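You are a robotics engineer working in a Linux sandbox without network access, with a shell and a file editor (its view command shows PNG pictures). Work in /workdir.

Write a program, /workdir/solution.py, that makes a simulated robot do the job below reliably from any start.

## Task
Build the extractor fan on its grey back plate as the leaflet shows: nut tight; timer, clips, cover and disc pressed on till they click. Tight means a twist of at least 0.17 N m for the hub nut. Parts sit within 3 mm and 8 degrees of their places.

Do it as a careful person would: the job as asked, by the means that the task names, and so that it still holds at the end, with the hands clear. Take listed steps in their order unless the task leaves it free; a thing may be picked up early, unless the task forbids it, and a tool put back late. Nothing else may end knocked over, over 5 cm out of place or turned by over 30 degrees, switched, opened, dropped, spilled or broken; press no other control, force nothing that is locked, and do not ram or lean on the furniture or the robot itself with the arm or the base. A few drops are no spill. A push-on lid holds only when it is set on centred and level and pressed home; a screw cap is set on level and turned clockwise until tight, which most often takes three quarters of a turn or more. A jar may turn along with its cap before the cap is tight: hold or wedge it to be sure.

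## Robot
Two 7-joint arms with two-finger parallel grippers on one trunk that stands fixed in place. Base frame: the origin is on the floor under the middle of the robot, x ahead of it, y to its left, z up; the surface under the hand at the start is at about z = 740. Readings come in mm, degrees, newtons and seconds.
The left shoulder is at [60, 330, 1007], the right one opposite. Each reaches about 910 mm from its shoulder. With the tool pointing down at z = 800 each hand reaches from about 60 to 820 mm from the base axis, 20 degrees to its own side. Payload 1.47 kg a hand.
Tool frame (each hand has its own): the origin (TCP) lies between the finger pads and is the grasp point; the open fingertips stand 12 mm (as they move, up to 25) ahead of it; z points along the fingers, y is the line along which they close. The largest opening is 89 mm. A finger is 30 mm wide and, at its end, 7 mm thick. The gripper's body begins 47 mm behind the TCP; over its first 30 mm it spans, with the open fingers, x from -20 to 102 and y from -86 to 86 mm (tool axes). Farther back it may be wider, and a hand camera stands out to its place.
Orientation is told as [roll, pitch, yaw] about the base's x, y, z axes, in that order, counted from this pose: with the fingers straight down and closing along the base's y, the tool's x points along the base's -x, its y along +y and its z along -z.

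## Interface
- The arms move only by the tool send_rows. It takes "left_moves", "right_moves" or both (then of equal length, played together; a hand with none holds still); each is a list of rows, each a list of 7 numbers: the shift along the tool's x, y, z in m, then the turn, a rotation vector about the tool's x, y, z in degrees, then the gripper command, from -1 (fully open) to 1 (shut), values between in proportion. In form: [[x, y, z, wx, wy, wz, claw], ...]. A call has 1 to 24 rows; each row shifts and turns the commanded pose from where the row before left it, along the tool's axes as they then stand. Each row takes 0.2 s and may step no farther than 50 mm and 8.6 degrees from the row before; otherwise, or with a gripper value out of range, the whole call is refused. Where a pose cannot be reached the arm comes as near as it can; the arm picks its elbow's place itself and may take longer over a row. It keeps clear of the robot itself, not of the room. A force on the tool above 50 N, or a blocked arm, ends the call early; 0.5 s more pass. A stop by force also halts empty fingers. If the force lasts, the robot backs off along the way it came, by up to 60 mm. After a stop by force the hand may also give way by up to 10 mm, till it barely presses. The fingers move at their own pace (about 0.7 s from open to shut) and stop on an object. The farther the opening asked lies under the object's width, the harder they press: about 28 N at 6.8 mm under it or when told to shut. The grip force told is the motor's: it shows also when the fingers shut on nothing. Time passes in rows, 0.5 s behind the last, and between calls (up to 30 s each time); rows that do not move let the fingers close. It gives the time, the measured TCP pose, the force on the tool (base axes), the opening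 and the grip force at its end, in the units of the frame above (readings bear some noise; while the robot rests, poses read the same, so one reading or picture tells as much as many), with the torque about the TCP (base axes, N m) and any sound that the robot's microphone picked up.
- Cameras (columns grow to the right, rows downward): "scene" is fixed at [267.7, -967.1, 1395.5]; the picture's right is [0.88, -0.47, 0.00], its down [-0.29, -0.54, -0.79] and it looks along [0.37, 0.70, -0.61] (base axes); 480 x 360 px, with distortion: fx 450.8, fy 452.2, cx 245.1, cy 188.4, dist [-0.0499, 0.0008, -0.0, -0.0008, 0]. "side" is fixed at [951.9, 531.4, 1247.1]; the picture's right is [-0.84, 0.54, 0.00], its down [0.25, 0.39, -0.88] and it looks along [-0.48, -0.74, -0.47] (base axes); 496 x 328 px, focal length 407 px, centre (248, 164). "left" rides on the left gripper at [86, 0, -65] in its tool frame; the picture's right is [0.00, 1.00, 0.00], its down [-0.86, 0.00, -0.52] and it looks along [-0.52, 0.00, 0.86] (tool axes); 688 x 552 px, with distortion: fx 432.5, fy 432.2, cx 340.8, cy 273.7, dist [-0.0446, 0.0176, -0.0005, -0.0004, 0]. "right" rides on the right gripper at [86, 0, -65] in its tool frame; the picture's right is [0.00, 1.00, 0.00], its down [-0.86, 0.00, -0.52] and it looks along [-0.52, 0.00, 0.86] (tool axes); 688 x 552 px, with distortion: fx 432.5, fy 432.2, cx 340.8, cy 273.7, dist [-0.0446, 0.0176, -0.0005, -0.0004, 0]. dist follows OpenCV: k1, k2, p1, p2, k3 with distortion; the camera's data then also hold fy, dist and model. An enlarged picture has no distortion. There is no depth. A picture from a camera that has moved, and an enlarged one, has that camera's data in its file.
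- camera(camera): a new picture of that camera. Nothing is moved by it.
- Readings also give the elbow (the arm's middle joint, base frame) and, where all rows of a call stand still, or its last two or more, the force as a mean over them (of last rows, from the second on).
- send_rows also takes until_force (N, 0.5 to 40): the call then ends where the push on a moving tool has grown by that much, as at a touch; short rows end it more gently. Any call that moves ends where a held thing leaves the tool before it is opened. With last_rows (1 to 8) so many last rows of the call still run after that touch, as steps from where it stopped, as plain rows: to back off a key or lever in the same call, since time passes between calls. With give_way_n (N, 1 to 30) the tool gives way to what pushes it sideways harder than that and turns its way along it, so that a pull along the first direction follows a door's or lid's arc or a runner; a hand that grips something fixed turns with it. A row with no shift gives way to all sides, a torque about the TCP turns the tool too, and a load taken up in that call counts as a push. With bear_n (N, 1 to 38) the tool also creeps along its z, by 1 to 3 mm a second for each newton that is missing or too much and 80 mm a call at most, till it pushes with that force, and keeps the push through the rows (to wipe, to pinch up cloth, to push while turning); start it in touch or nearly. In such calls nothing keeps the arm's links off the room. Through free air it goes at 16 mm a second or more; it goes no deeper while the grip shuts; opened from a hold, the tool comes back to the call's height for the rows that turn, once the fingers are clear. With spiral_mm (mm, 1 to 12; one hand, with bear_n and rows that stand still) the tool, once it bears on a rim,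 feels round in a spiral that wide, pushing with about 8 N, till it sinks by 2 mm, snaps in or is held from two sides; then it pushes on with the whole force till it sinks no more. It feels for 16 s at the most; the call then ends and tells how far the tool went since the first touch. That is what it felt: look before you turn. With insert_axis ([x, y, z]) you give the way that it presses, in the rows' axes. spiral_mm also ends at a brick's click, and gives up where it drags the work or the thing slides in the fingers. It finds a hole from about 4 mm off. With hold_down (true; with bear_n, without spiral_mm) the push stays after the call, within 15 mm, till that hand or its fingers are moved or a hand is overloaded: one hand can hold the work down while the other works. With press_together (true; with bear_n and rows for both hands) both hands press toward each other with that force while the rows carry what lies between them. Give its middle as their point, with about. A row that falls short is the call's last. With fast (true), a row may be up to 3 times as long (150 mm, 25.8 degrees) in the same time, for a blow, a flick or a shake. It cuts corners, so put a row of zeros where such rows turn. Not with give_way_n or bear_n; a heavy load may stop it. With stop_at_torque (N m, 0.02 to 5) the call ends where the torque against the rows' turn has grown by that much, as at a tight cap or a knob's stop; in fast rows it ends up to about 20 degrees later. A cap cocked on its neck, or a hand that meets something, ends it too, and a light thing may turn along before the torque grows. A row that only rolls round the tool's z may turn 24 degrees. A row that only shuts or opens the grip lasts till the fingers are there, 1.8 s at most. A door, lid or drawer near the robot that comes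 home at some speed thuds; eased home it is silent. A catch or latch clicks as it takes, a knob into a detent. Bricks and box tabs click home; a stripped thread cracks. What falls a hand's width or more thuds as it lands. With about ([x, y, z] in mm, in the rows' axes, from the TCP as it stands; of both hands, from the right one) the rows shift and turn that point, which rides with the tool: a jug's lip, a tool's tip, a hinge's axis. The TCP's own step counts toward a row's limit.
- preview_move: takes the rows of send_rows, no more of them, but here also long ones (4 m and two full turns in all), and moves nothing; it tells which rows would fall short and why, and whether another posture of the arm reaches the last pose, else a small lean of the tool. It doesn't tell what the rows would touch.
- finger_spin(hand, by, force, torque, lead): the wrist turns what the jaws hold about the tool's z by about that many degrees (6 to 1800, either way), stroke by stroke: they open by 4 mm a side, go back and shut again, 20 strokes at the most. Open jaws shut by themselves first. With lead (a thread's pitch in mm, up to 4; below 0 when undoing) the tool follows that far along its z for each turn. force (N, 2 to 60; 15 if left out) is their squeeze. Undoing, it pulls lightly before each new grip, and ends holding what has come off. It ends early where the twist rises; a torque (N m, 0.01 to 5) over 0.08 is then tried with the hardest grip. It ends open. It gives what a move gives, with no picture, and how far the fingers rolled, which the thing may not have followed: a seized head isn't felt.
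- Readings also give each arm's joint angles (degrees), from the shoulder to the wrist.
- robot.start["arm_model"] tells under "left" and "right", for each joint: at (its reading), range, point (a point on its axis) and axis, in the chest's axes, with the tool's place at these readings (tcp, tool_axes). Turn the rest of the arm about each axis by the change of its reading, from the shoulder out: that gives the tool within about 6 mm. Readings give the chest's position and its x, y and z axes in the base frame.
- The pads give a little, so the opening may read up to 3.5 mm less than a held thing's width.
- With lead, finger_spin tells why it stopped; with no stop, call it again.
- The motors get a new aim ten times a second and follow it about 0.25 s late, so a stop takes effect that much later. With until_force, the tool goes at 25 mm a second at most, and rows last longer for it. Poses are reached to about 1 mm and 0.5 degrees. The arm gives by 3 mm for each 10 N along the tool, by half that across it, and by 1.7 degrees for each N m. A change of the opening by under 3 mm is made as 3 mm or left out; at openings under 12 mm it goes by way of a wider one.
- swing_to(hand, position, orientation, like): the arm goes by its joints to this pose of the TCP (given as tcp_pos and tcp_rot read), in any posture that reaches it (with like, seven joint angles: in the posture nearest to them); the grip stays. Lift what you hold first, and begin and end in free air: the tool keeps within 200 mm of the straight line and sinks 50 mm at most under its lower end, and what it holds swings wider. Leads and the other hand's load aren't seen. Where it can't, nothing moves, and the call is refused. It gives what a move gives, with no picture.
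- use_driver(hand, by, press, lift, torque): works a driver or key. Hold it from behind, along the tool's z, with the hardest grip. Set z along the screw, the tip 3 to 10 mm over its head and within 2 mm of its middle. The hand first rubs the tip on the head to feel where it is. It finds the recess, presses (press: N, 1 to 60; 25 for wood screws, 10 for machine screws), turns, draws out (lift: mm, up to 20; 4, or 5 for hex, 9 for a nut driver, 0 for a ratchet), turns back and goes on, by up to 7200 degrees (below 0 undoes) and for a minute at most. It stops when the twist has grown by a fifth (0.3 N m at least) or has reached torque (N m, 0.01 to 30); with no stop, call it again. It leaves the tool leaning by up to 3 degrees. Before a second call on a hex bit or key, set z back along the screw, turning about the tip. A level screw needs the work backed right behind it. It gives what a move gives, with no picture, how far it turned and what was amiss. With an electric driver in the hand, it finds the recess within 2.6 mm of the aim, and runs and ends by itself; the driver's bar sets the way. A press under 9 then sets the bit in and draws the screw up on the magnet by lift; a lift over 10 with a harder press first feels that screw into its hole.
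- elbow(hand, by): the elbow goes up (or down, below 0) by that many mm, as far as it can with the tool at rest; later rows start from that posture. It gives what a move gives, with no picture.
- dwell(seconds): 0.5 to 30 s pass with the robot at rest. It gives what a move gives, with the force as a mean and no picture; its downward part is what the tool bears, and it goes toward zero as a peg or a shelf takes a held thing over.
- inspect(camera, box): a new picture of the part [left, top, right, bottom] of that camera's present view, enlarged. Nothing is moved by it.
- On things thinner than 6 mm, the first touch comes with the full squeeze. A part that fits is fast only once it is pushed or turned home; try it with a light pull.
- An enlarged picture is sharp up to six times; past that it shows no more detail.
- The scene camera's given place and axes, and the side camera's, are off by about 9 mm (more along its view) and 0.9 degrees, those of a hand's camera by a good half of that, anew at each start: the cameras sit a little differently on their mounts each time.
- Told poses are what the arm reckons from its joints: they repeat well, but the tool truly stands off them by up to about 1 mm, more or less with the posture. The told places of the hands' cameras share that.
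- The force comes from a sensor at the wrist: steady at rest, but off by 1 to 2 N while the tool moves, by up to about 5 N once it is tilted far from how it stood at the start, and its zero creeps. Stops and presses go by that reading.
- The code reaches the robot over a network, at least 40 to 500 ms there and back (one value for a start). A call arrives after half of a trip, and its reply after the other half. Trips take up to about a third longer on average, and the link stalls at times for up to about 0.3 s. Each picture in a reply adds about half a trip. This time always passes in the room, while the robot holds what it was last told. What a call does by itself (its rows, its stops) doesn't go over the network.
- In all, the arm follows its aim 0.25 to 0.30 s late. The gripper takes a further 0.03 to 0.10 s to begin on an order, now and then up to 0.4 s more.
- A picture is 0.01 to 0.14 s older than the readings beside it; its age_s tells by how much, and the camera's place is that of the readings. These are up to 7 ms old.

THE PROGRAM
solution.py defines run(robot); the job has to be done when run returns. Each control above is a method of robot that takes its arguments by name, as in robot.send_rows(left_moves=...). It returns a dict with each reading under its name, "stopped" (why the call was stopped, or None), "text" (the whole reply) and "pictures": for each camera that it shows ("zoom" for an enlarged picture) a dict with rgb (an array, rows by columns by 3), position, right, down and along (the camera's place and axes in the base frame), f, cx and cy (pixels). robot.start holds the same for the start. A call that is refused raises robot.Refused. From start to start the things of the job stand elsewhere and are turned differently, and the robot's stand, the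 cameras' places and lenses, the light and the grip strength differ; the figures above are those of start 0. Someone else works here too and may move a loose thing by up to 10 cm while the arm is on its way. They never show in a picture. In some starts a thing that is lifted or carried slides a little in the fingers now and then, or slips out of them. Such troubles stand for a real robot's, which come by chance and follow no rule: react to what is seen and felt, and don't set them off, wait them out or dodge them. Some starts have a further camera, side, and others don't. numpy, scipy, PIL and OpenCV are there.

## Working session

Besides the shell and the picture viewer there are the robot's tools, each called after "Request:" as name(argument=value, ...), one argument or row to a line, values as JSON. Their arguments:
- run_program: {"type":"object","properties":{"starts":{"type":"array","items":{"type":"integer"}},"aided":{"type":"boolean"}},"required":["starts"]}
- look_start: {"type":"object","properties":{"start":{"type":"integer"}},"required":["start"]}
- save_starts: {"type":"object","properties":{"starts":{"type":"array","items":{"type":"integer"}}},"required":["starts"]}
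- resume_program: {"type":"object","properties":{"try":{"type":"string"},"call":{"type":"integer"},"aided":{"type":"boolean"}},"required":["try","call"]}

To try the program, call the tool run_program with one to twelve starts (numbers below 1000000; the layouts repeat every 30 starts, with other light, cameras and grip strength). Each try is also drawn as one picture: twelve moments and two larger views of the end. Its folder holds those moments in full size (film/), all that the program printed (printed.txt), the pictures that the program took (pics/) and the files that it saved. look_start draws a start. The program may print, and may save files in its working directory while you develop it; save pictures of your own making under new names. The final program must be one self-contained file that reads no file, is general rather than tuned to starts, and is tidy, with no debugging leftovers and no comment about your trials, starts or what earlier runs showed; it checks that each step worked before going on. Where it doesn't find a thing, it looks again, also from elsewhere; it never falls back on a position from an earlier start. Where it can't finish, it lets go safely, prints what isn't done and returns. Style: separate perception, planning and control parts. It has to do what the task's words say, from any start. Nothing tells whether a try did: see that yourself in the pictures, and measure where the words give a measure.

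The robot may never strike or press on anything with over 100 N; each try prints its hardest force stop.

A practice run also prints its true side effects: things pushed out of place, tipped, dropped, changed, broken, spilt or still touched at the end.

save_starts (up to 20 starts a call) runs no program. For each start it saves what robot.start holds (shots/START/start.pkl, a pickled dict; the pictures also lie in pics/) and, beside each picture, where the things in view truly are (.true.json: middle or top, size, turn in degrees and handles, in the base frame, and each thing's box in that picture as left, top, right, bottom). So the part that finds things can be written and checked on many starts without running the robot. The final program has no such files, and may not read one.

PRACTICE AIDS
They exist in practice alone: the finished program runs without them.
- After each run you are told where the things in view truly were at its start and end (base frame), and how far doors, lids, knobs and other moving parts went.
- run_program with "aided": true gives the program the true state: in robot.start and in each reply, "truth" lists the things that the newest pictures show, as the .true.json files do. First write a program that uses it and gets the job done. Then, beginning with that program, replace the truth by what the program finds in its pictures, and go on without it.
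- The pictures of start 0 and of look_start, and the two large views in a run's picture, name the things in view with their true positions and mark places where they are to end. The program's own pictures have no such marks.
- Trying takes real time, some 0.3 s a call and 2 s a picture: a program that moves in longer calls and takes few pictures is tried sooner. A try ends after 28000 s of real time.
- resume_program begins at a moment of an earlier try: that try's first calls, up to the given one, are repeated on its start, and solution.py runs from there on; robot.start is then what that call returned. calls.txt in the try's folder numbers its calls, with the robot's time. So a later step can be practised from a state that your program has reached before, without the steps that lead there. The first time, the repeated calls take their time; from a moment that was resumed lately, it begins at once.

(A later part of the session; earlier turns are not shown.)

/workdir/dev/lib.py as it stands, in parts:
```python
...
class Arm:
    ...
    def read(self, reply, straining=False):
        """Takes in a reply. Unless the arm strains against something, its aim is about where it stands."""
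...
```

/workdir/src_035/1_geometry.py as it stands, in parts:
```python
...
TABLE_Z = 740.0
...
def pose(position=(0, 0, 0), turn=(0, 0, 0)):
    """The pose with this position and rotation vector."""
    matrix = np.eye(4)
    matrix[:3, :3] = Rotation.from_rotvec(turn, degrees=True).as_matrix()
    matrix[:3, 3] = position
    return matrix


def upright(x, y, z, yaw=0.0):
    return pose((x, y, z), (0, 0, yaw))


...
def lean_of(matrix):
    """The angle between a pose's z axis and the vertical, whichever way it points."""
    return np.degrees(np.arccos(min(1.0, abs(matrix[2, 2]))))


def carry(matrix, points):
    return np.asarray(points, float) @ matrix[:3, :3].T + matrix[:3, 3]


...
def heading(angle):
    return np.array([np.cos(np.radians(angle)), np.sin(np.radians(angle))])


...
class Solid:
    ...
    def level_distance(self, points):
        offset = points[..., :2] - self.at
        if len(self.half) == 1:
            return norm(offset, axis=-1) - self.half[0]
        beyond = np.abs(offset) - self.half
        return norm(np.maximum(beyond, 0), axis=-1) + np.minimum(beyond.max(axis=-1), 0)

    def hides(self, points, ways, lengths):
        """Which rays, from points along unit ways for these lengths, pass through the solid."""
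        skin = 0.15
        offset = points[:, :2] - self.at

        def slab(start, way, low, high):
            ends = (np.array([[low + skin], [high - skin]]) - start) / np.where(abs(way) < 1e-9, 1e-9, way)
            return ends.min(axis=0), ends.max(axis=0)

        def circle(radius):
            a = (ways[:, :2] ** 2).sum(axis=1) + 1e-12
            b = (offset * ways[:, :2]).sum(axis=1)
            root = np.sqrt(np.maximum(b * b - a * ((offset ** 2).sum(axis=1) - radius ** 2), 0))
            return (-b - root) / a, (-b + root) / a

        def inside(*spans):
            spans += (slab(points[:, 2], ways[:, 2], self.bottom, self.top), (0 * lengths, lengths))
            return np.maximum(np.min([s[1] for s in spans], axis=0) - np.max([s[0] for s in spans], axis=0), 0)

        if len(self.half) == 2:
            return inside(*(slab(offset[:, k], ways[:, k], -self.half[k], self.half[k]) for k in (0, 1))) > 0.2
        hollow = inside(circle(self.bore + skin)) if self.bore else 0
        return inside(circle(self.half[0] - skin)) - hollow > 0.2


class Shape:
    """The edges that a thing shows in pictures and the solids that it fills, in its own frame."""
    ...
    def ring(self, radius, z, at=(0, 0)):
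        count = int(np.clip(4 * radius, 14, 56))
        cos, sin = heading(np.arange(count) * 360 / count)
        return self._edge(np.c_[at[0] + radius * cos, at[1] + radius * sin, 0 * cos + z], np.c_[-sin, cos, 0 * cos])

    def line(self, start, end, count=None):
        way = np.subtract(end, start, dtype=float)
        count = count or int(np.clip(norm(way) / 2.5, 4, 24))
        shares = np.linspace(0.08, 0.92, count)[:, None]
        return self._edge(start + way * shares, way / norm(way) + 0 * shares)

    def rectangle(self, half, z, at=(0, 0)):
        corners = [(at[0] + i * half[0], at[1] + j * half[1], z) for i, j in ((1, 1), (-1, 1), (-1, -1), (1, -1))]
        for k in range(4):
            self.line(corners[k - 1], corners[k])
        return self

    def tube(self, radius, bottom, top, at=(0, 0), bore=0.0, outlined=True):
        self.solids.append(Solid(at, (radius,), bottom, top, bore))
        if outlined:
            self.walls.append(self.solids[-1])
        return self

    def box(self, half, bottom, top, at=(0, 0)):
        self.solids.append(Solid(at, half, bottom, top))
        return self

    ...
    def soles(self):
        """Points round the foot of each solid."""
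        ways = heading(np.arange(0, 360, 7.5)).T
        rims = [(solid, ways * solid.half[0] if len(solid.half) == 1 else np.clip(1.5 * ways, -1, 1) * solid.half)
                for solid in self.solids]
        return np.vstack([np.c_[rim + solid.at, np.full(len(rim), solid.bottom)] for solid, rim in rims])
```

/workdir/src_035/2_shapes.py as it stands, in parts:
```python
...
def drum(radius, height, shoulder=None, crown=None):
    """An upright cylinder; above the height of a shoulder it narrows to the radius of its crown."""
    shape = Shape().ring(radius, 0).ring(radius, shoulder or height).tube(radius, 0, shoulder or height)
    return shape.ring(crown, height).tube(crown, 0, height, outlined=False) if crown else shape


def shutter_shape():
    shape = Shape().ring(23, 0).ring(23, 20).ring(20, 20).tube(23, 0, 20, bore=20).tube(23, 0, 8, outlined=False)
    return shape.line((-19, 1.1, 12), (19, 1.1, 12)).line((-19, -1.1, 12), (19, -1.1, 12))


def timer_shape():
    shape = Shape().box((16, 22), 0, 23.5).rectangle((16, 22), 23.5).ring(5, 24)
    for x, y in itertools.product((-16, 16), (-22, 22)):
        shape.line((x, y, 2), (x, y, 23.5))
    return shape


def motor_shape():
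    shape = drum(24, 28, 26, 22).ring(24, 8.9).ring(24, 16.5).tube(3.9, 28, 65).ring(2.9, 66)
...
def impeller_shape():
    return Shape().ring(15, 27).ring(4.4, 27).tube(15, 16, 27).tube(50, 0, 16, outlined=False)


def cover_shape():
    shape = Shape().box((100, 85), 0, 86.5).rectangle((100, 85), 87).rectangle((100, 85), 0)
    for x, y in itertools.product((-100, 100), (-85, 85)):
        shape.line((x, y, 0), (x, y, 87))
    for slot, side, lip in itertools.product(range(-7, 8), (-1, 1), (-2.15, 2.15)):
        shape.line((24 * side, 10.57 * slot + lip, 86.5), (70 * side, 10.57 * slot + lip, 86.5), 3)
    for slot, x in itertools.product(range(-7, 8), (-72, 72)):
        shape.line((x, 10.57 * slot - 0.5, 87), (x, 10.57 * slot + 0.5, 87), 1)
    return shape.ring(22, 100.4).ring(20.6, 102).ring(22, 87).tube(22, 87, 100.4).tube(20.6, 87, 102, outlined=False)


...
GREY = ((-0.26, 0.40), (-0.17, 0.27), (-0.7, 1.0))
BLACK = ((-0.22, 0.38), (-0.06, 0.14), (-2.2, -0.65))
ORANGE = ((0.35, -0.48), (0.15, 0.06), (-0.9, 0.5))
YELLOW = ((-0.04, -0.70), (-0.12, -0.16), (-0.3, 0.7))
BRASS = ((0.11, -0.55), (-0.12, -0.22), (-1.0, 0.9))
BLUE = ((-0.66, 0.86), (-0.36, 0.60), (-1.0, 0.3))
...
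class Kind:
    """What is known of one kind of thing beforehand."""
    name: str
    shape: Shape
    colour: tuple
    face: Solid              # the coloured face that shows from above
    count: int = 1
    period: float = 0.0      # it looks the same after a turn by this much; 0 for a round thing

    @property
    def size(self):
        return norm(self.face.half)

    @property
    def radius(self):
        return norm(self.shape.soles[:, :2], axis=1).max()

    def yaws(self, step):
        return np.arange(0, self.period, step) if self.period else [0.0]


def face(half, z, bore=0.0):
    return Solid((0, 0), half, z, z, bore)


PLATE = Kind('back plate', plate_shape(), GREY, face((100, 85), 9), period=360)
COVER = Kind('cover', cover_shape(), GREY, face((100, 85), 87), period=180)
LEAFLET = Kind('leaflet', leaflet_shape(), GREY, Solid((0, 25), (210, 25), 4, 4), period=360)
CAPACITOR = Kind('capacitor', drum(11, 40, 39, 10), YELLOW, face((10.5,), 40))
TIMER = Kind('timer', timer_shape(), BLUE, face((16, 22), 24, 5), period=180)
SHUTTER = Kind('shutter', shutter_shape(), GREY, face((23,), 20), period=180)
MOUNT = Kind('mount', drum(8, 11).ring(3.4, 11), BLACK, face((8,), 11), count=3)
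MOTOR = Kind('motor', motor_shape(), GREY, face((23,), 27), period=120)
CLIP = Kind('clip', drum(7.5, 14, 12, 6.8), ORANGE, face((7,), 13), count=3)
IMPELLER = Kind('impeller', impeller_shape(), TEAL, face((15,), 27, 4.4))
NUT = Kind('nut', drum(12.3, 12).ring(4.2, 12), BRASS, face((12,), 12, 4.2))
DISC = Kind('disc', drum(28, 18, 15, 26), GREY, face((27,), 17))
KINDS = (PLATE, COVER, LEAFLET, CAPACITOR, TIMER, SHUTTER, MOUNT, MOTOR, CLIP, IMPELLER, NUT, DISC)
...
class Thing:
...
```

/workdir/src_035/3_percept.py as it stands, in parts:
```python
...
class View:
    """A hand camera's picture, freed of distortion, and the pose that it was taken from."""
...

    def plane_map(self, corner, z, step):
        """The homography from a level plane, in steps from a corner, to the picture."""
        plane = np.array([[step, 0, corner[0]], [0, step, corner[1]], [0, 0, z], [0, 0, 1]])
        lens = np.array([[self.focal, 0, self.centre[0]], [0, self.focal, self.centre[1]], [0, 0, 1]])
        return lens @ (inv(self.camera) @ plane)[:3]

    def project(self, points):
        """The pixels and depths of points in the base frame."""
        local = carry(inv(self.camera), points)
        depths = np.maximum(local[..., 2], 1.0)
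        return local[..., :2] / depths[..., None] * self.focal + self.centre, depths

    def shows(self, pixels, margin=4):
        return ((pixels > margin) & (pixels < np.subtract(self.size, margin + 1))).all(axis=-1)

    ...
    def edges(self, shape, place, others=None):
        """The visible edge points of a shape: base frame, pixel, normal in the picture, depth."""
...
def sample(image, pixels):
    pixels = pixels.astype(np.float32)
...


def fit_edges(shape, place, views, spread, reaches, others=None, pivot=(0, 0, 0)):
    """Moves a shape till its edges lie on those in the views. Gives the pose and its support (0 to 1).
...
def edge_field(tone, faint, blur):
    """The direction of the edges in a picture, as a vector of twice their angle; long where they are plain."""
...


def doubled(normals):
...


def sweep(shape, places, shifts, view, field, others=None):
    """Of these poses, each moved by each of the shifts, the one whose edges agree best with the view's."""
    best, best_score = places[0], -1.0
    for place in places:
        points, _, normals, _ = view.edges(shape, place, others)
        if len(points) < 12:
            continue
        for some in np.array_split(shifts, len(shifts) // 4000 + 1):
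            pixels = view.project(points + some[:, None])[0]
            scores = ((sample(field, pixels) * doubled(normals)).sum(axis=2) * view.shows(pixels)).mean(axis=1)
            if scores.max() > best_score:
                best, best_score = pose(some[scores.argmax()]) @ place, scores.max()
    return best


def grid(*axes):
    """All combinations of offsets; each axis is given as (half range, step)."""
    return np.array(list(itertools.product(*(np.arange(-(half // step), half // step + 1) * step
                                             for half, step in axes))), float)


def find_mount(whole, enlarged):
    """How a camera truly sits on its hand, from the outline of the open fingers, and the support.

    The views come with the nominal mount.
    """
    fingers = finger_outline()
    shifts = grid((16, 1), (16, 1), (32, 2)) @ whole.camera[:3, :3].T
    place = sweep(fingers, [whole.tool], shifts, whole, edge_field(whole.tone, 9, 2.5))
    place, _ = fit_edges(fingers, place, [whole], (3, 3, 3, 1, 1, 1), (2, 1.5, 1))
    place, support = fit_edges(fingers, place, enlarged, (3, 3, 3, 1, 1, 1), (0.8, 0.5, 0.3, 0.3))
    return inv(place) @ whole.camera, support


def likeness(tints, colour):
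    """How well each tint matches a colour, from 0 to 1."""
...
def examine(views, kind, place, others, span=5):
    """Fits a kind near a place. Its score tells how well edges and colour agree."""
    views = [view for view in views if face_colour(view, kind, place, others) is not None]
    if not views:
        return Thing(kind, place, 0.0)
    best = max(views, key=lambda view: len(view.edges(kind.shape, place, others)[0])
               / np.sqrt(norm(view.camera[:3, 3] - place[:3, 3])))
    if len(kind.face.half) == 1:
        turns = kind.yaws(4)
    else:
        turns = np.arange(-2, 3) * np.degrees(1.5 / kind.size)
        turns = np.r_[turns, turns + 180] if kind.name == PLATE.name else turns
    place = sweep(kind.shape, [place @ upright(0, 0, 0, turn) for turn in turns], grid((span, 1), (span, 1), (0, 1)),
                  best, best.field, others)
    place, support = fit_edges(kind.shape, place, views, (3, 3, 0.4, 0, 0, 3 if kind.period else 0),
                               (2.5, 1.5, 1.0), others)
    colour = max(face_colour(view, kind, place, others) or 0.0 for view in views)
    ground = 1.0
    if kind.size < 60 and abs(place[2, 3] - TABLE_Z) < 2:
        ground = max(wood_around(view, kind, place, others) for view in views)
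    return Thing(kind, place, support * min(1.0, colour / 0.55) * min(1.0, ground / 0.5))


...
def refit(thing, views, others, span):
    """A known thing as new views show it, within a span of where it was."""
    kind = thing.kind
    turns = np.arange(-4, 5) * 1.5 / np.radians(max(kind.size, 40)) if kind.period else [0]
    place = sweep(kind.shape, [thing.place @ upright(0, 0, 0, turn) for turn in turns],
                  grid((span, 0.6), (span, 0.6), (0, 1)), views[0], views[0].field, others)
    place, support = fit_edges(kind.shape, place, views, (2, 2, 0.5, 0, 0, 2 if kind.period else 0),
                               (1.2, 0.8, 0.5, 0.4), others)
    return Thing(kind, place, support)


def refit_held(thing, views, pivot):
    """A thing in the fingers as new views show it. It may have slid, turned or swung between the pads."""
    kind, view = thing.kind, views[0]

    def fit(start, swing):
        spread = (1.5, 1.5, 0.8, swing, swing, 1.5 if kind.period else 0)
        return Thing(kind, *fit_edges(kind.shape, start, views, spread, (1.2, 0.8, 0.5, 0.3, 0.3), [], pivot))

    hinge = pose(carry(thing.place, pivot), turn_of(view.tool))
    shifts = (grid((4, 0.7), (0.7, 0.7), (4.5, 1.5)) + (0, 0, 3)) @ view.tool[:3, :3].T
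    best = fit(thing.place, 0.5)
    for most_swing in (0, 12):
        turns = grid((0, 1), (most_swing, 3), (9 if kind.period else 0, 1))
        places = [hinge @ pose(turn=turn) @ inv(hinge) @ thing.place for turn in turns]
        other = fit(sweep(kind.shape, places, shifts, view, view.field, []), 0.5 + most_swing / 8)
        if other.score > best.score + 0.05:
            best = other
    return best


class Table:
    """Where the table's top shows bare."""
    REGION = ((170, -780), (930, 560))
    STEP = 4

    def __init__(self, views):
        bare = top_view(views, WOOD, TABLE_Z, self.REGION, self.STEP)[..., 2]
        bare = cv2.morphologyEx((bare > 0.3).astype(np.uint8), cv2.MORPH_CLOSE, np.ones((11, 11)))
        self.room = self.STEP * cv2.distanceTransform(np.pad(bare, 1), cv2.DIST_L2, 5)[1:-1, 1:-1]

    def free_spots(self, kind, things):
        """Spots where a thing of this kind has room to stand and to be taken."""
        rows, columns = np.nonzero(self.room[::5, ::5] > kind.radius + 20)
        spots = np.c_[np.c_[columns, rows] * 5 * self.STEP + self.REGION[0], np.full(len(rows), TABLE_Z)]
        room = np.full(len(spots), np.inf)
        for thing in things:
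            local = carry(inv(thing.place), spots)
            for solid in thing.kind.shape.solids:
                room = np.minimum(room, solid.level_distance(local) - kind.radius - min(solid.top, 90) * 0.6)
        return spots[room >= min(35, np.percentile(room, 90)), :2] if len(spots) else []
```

View /workdir/pics/m.png

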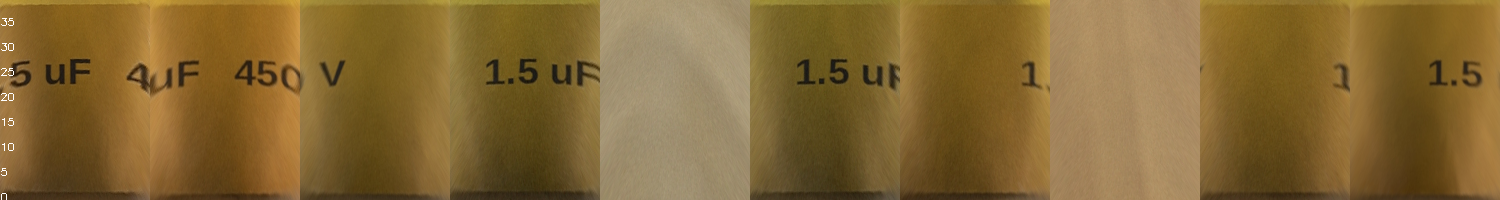

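```bash
cd /workdir; python3 - <<'P'
def sub(f, *pairs):
    s=open(f).read()
    for a,b in pairs:
        assert s.count(a)==1,(f,a,s.count(a))
        s=s.replace(a,b)
    open(f,'w').write(s)
open('dev/ed.py','w').write('''def sub(f, *pairs):
    f='/workdir/src/'+f; s=open(f).read()
    for a,b in pairs:
        assert s.count(a)==1,(f,a,s.count(a))
        s=s.replace(a,b)
    open(f,'w').write(s)
def span(f, a, b, new):
    f='/workdir/src/'+f; s=open(f).read()
    assert s.count(a)==1,(f,a,s.count(a))
    i=s.index(a); j=s.index(b,i+len(a)) if b else len(s)
    open(f,'w').write(s[:i]+new+s[j:])
''')
import sys; sys.path.insert(0,'dev')
from ed import *
sub('1_geometry.py',
('''    """The angle between a pose's z axis and the vertical, whichever way it points."""
    return np.degrees(np.arccos(min(1.0, abs(matrix[2, 2]))))
''','''    """The angle between a pose's z axis and straight up."""
    return np.degrees(np.arccos(np.clip(matrix[2, 2], -1, 1)))
'''),
('''    def hides(self, points, ways, lengths):
''','''    def distance(self, points):
        """How far the points lie outside the solid; below 0 within it."""
        beyond = np.maximum(points[..., 2] - self.top, self.bottom - points[..., 2])
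        hollow = self.bore - norm(points[..., :2] - self.at, axis=-1) if self.bore else -np.inf
        return np.maximum(np.maximum(self.level_distance(points), beyond), hollow)

    def hides(self, points, ways, lengths):
'''),
('''        return np.vstack([np.c_[rim + solid.at, np.full(len(rim), solid.bottom)] for solid, rim in rims])
''','''        return np.vstack([np.c_[rim + solid.at, np.full(len(rim), solid.bottom)] for solid, rim in rims])

    @cached_property
    def hull(self):
        """Points that enclose the thing, whichever way it is turned."""
        return np.vstack([self.soles, self.points])
'''))
sub('2_shapes.py',
('''def shutter_shape():
    shape = Shape().ring(23, 0).ring(23, 20).ring(20, 20).tube(23, 0, 20, bore=20).tube(23, 0, 8, outlined=False)
''','''def block(half, height):
    shape = Shape().box(half, 0, height).rectangle(half, height).rectangle(half, 0)
    for x, y in itertools.product((-half[0], half[0]), (-half[1], half[1])):
        shape.line((x, y, 0), (x, y, height))
    return shape


def shutter_shape():
    shape = Shape().ring(23, 0).ring(20, 0).ring(23, 20).ring(20, 20).tube(23, 0, 20, bore=20)
    shape.tube(23, 0, 8, outlined=False)
'''),
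('''def timer_shape():
    shape = Shape().box((16, 22), 0, 23.5).rectangle((16, 22), 23.5).ring(5, 24)
    for x, y in itertools.product((-16, 16), (-22, 22)):
        shape.line((x, y, 2), (x, y, 23.5))
    return shape


''',''),
('.ring(4.4, 27).tube(15, 16, 27).tube(50, 0, 16, outlined=False)','.ring(4.4, 27).tube(15, 0, 27).tube(50, 0, 16, outlined=False)'),
('''    shape = Shape().box((100, 85), 0, 86.5).rectangle((100, 85), 87).rectangle((100, 85), 0)
    for x, y in itertools.product((-100, 100), (-85, 85)):
        shape.line((x, y, 0), (x, y, 87))
''','''    shape = block((100, 85), 86.7)
'''),
("timer_shape(), BLUE","block((16, 22), 23.5).ring(5, 24), BLUE"),
("drum(11, 40, 39, 10), YELLOW, face((10.5,), 40))","drum(11, 40, 39, 10), YELLOW, face((10.5,), 40), lettering=(23, 27.5))"),
("drum(8, 11).ring(3.4, 11), BLACK","drum(8, 11).ring(3.4, 11).ring(3.4, 0), BLACK"),
("drum(7.5, 14, 12, 6.8), ORANGE","drum(7.5, 14, 12, 6.8).ring(3.2, 0).ring(4.5, 0), ORANGE"),
("drum(12.3, 12).ring(4.2, 12), BRASS","drum(12.3, 12).ring(4.2, 12).ring(5.3, 0), BRASS"),
("drum(28, 18, 15, 26), GREY, face((27,), 17))","drum(28, 18, 15, 26).ring(23, 0), GREY, face((27,), 17), hollow=True)"),
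("face((100, 85), 87), period=180)","face((100, 85), 87), period=180, hollow=True)"),
('''0 for a round thing

''','''0 for a round thing
    hollow: bool = False     # it is open below, so that other things may reach into it
    lettering: tuple = ()    # the heights between which its side is printed on

'''),
('''    def yaws(self, step):
''','''    @property
    def body(self):
        return self.shape.solids[0]

    @property
    def middle(self):
        return np.array([0, 0, self.body.top / 2])

    @property
    def bulk(self):
        """How far the body reaches from its middle."""
        return norm((*self.body.half, self.body.top / 2))

    @cached_property
    def plain(self):
        """The shape of the body alone, which looks the same upside down."""
        half, top = self.body.half, self.body.top
        return block(half, top) if len(half) == 2 else drum(half[0], top)

    def yaws(self, step):
'''))
sub('3_percept.py',
('''    def plane_map(self''','''    def reduced(self, point, grain):
        """The same view with pixels that are this large at a point, unless they are larger already."""
        scale = min(1.0, self.project(point)[1] / self.focal / grain)
        rgb = cv2.resize(self.rgb, None, fx=scale, fy=scale, interpolation=cv2.INTER_AREA)
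        cx, cy = (self.centre + 0.5) * scale - 0.5
        return View({'rgb': rgb, 'f': self.focal * scale, 'cx': cx, 'cy': cy}, self.tool, self.gap,
                    inv(self.tool) @ self.camera)

    def plane_map(self'''),
('''    place = sweep(fingers, [whole.tool], shifts, whole, edge_field(whole.tone, 9, 2.5))
''','''    whole.field = edge_field(whole.tone, 9, 2.5)
    place, _ = sweep(fingers, [whole.tool], shifts, [whole])
'''),
('''    place = sweep(kind.shape, [place @ upright(0, 0, 0, turn) for turn in turns], grid((span, 1), (span, 1), (0, 1)),
                  best, best.field, others)
''','''    place, _ = sweep(kind.shape, [place @ upright(0, 0, 0, turn) for turn in turns],
                     grid((span, 1), (span, 1), (0, 1)), [best], others)
'''),
('''    place = sweep(kind.shape, [thing.place @ upright(0, 0, 0, turn) for turn in turns],
                  grid((span, 0.6), (span, 0.6), (0, 1)), views[0], views[0].field, others)
''','''    place, _ = sweep(kind.shape, [thing.place @ upright(0, 0, 0, turn) for turn in turns],
                     grid((span, 0.6), (span, 0.6), (0, 1)), views[:1], others)
'''),
("fit(sweep(kind.shape, places, shifts, view, view.field, []), 0.5","fit(sweep(kind.shape, places, shifts, [view], [])[0], 0.5"),
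('''class Table:
''','''def distance_to(things, points, least=0.0):
    """How far the points are from the table and from the things, leaving out solids thinner than least."""
    distances = [points[..., 2] - TABLE_Z]
    for thing in things:
        local = carry(inv(thing.place), points)
        distances += [solid.distance(local) for solid in thing.kind.shape.solids if max(solid.half) > least]
    return np.min(distances, axis=0)


def has_room(kind, middles, others):
    """Whether a part could come to rest with its middle at these points. A pin may pass through it."""
    core = 0.6 * min(*kind.body.half, kind.middle[2])
    return ((distance_to([] if kind.hollow else others, middles, 4.5) > core)
            & (distance_to(others, middles) < max(kind.bulk, 0.8 * kind.radius) + 3))


def coloured(view, kind, middles):
    """How much of a part's colour a view shows round each of these points."""
    shown = likeness(view.tints, kind.colour) * view.unmasked
    core = min(*kind.body.half, kind.middle[2]) * view.focal / (view.camera[2, 3] - TABLE_Z)
    pixels = view.project(middles)[0]
    blurred = cv2.GaussianBlur(shown, (0, 0), 0.6 * core)
    return blurred[tuple(np.clip(pixels, 0, np.subtract(view.size, 1)).astype(int).T[::-1])] * view.shows(pixels)


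def likely_middles(views, kind, region, others):
    """Where the middle of a part might be in a region, as far as its colour and the other things tell."""
    step = kind.bulk / 5
    axes = [np.arange(low, high, step) for low, high in np.transpose(region)]
    middles = np.stack(np.meshgrid(*axes, np.arange(TABLE_Z + 5, TABLE_Z + 140, 2 * step)), axis=-1).reshape(-1, 3)
    middles = middles[sum(coloured(view, kind, middles) > 0.3 for view in views) >= 2]
    return middles[has_room(kind, middles, others)]


def lying_poses(kind):
    """All the ways that a part's plain body can be turned, in coarse steps, with its middle at the origin."""
    yaws = kind.yaws(15) if len(kind.body.half) == 2 else [0]
    return [pose(turn=(*tilt * heading(way), 0)) @ upright(*-kind.middle, yaw) for tilt in range(0, 91, 15)
            for way in np.linspace(0, 360, int(23.9 * np.sin(np.radians(tilt))) + 1, endpoint=False) for yaw in yaws]


def lettered(views, kind, place):
    """How busy the pictures are where a part's lettering would be."""
    if not kind.lettering:
        return 0.0
    band = Shape()
    for z in np.linspace(*kind.lettering, 4):
        band.ring(kind.body.half[0], z)
    band.solids = kind.shape.solids
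    pixels = [(view, view.edges(band, place)[1]) for view in views]
    return np.mean([norm(sample(view.field, some[None]), axis=2).mean() if len(some) else 0 for view, some in pixels])


def fit_freely(kind, place, views, others):
    """Fits a part in any pose, from a rough pose of its plain body. Tells its top from its foot."""
    grain, middle = kind.bulk / 11, carry(place, kind.middle)
    spread = (grain, grain, grain, 6, 6, 6 if len(kind.body.half) == 2 else 0)
    for fineness in (1, 2):
        some = [view.reduced(middle, grain / fineness) for view in views]
        place, _ = fit_edges(kind.plain, place, some, spread, np.array([3, 2, 2]) * grain / fineness, others, kind.middle)
    fits, fine = [], [view.reduced(middle, min(grain / 4, 0.6)) for view in views]
    for start in (place, place @ pose(2 * kind.middle, (180, 0, 0))):
        turns = kind.yaws(5) if len(kind.body.half) == 1 else [0]
        start, _ = sweep(kind.shape, [start @ upright(0, 0, 0, turn) for turn in turns],
                         grid((0, 1), (0, 1), (2, 1)) @ start[:3, :3].T, some, others)
        start, support = fit_edges(kind.shape, start, fine, (1.5, 1.5, 1.5, 3, 3, 3 if kind.period else 0),
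                                   (max(grain / 2, 1.2), 1.0, 0.8, 0.5), others, kind.middle)
        fits.append(Thing(kind, start, support))
    return max(fits, key=lambda fit: fit.score + lettered(fine, kind, fit.place))


def find_stray(views, kind, middles, others):
    """The ways in which a part might lie with its middle at one of these points, the likeliest first."""
    if not len(middles):
        return []
    coarse, poses, rough = [view.reduced(middles.mean(axis=0), kind.bulk / 11) for view in views], lying_poses(kind), []
    _, patches = np.unique((middles - middles.min(axis=0))[:, :2] // (2.5 * kind.bulk), axis=0, return_inverse=True)
    for patch in range(patches.max() + 1):
        some = middles[patches == patch]
        middle = some.mean(axis=0)
        rough.append(sweep(kind.plain, [pose(middle) @ turned for turned in poses], some - middle, coarse))
    found = []
    for place, _ in sorted(rough, key=lambda guess: -guess[1])[:8]:
        thing = fit_freely(kind, place, views, others)
        sunk = np.mean(distance_to(others, carry(thing.place, kind.shape.points), 4.5) < -3)
        if sunk < 0.1 and has_room(kind, carry(thing.place, kind.middle), others):
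            found.append(thing)
    return sorted(found, key=lambda thing: -thing.score)


class Table:
'''))
span('3_percept.py','def sweep(','def grid(','''def sweep(shape, places, shifts, views, others=None):
    """Of these poses, each moved by each of the shifts, the one whose edges agree best with the views', and how well."""
    best, best_score = places[0], 0.0
    for place in places:
        scores = np.zeros(len(shifts))
        for view in views:
            points, _, normals, _ = view.edges(shape, place, others)
            for first in range(0, len(shifts) if len(points) >= 12 else 0, 4000):
                pixels = view.project(points + shifts[first:first + 4000, None])[0]
                agreement = (sample(view.field, pixels) * doubled(normals)).sum(axis=2) * view.shows(pixels)
                scores[first:first + 4000] += agreement.mean(axis=1) / len(views)
        if scores.max() > best_score:
            best, best_score = pose(shifts[scores.argmax()]) @ place, scores.max()
    return best, best_score


''')
P
grep -n "lean_of" src/*.py; ./build.sh; cd dev; sed -n 1,30p d3.py; sed -n 1,25p d2.py
```

```text
src/1_geometry.py:55:def lean_of(matrix):
src/6_job.py:179:            log('fetch', fetch.side, six(thing.place @ fetch.grip), lean_of(fetch.grip), six(spot))  # DEV
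from d2 import *
import lib
NAME={'fan back plate':PLATE,'motor mount':MOUNT,'push clip':CLIP,'hub nut':NUT,'capacitor':CAPACITOR,'draught shutter':SHUTTER,'trim disc':DISC,'fan motor':MOTOR,'impeller':IMPELLER,'timer module':TIMER,'grille cover':COVER}
def overlay(v,things,others=()):
    im=v.rgb[...,::-1].copy()
    for t in things:
        for u in v.edges(t.kind.shape,t.place,[o for o in others if o is not t])[1]: cv2.circle(im,(int(u[0]*16),int(u[1]*16)),14,(0,255,0),-1,cv2.LINE_AA,4)
    return im
if __name__=='__main__':
  ex=lib.examine; log=[]
  def ex2(*a,**k): t=ex(*a,**k); log.append(t); return t
  lib.examine=ex2; ims=[]
  for name,V,t,H in surveys():
    t0=time.time(); log.clear(); found=find_things(V,{k:k.count for k in KINDS},[(170,-760),(930,520)],[])
    s=''
    for th in found:
        c=[x for x in t if NAME.get(x['name']) is th.kind]
        if not c: s+=f' {th.kind.name}{th.place[:2,3].round()}{yaw_of(th.place):.0f}:{th.score:.2f}'; continue
        x=min(c,key=lambda x:apart(tplace(x),th.place)); e=apart(tplace(x),th.place); a=wrap(yaw_of(th.place)-x['yaw'],th.kind.period) if th.kind.period else 0
        s+=f' {th.kind.name[:4]}:{th.score:.2f}'+(f'!{e:.1f}' if e>2 else '')+(f'!a{a:.0f}' if abs(a)>3 else '')
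    bad=sorted([(round(float(c.score),2),c.kind.name) for c in log if c not in found and not any(overlap(c,f) and f.kind is c.kind for f in found)])[-4:]
    print(name,len(found),f'{time.time()-t0:.0f}s',s,bad); ims.append(overlay(V[6],found,found))
  mont(ims[1:4],'../pics/m.png',3,.9)
from d1 import *
import sys; sys.path.insert(0,'..'); from tr import truth; from mont import mont
import json
FM=pickle.load(open('fmounts.pkl','rb'))
def surveys():
    for f in FILES:
        o,t=pickle.load(open(f,'rb'))
        yield f[14:25].strip('/'),[View(c,tl(r,h),88.8,FM[f,h]) for n,h,r,c in o if n.startswith('survey')],t,[h for n,h,r,c in o if n.startswith('survey')]
def tplace(x):
    p=upright(x['centre'][0],x['centre'][1],740,x['yaw'])
    return p@pose((-9.5,0,0)) if x['name']=='fan motor' else p
def starts():
    for i in range(30):
        d=pickle.load(open(f'/workdir/shots/{i}/start.pkl','rb')); V=[]
        for h in('left','right'):
            v=View(d['pictures'][h],tl(d,h),88.8,NOMINAL_MOUNT); M,s=find_mount(v,[v]); V.append((d['pictures'][h],tl(d,h),88.8,M))
        yield str(i),V,truth(i),['left','right']
F={'fan back plate':([(0,60,4),(0,-60,4),(-70,60,4),(20,20,4),(-70,-60,4),(80,0,4)]),'motor mount':(5.7,11),'push clip':(3.5,14),'hub nut':(8,12),'capacitor':(5,40),'draught shutter':(21.5,20),'trim disc':(15,18),'fan motor':(15,28),'impeller':(10,27),'timer module':(9,24),'grille cover':(12,102)}
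def feat(rgb):
    l=np.log(rgb.astype(np.float32)+4); return np.stack([l[...,1],l[...,0]-l[...,1],l[...,2]-l[...,1]],-1)
if __name__=='__main__':
    S=list(starts()); pickle.dump(S,open('starts.pkl','wb')); S=[(n,[View(*a) for a in V],t,h) for n,V,t,h in S]
    A={}; W=[]
    for name,V,t,H in list(surveys())+S:
        for v in V:
```

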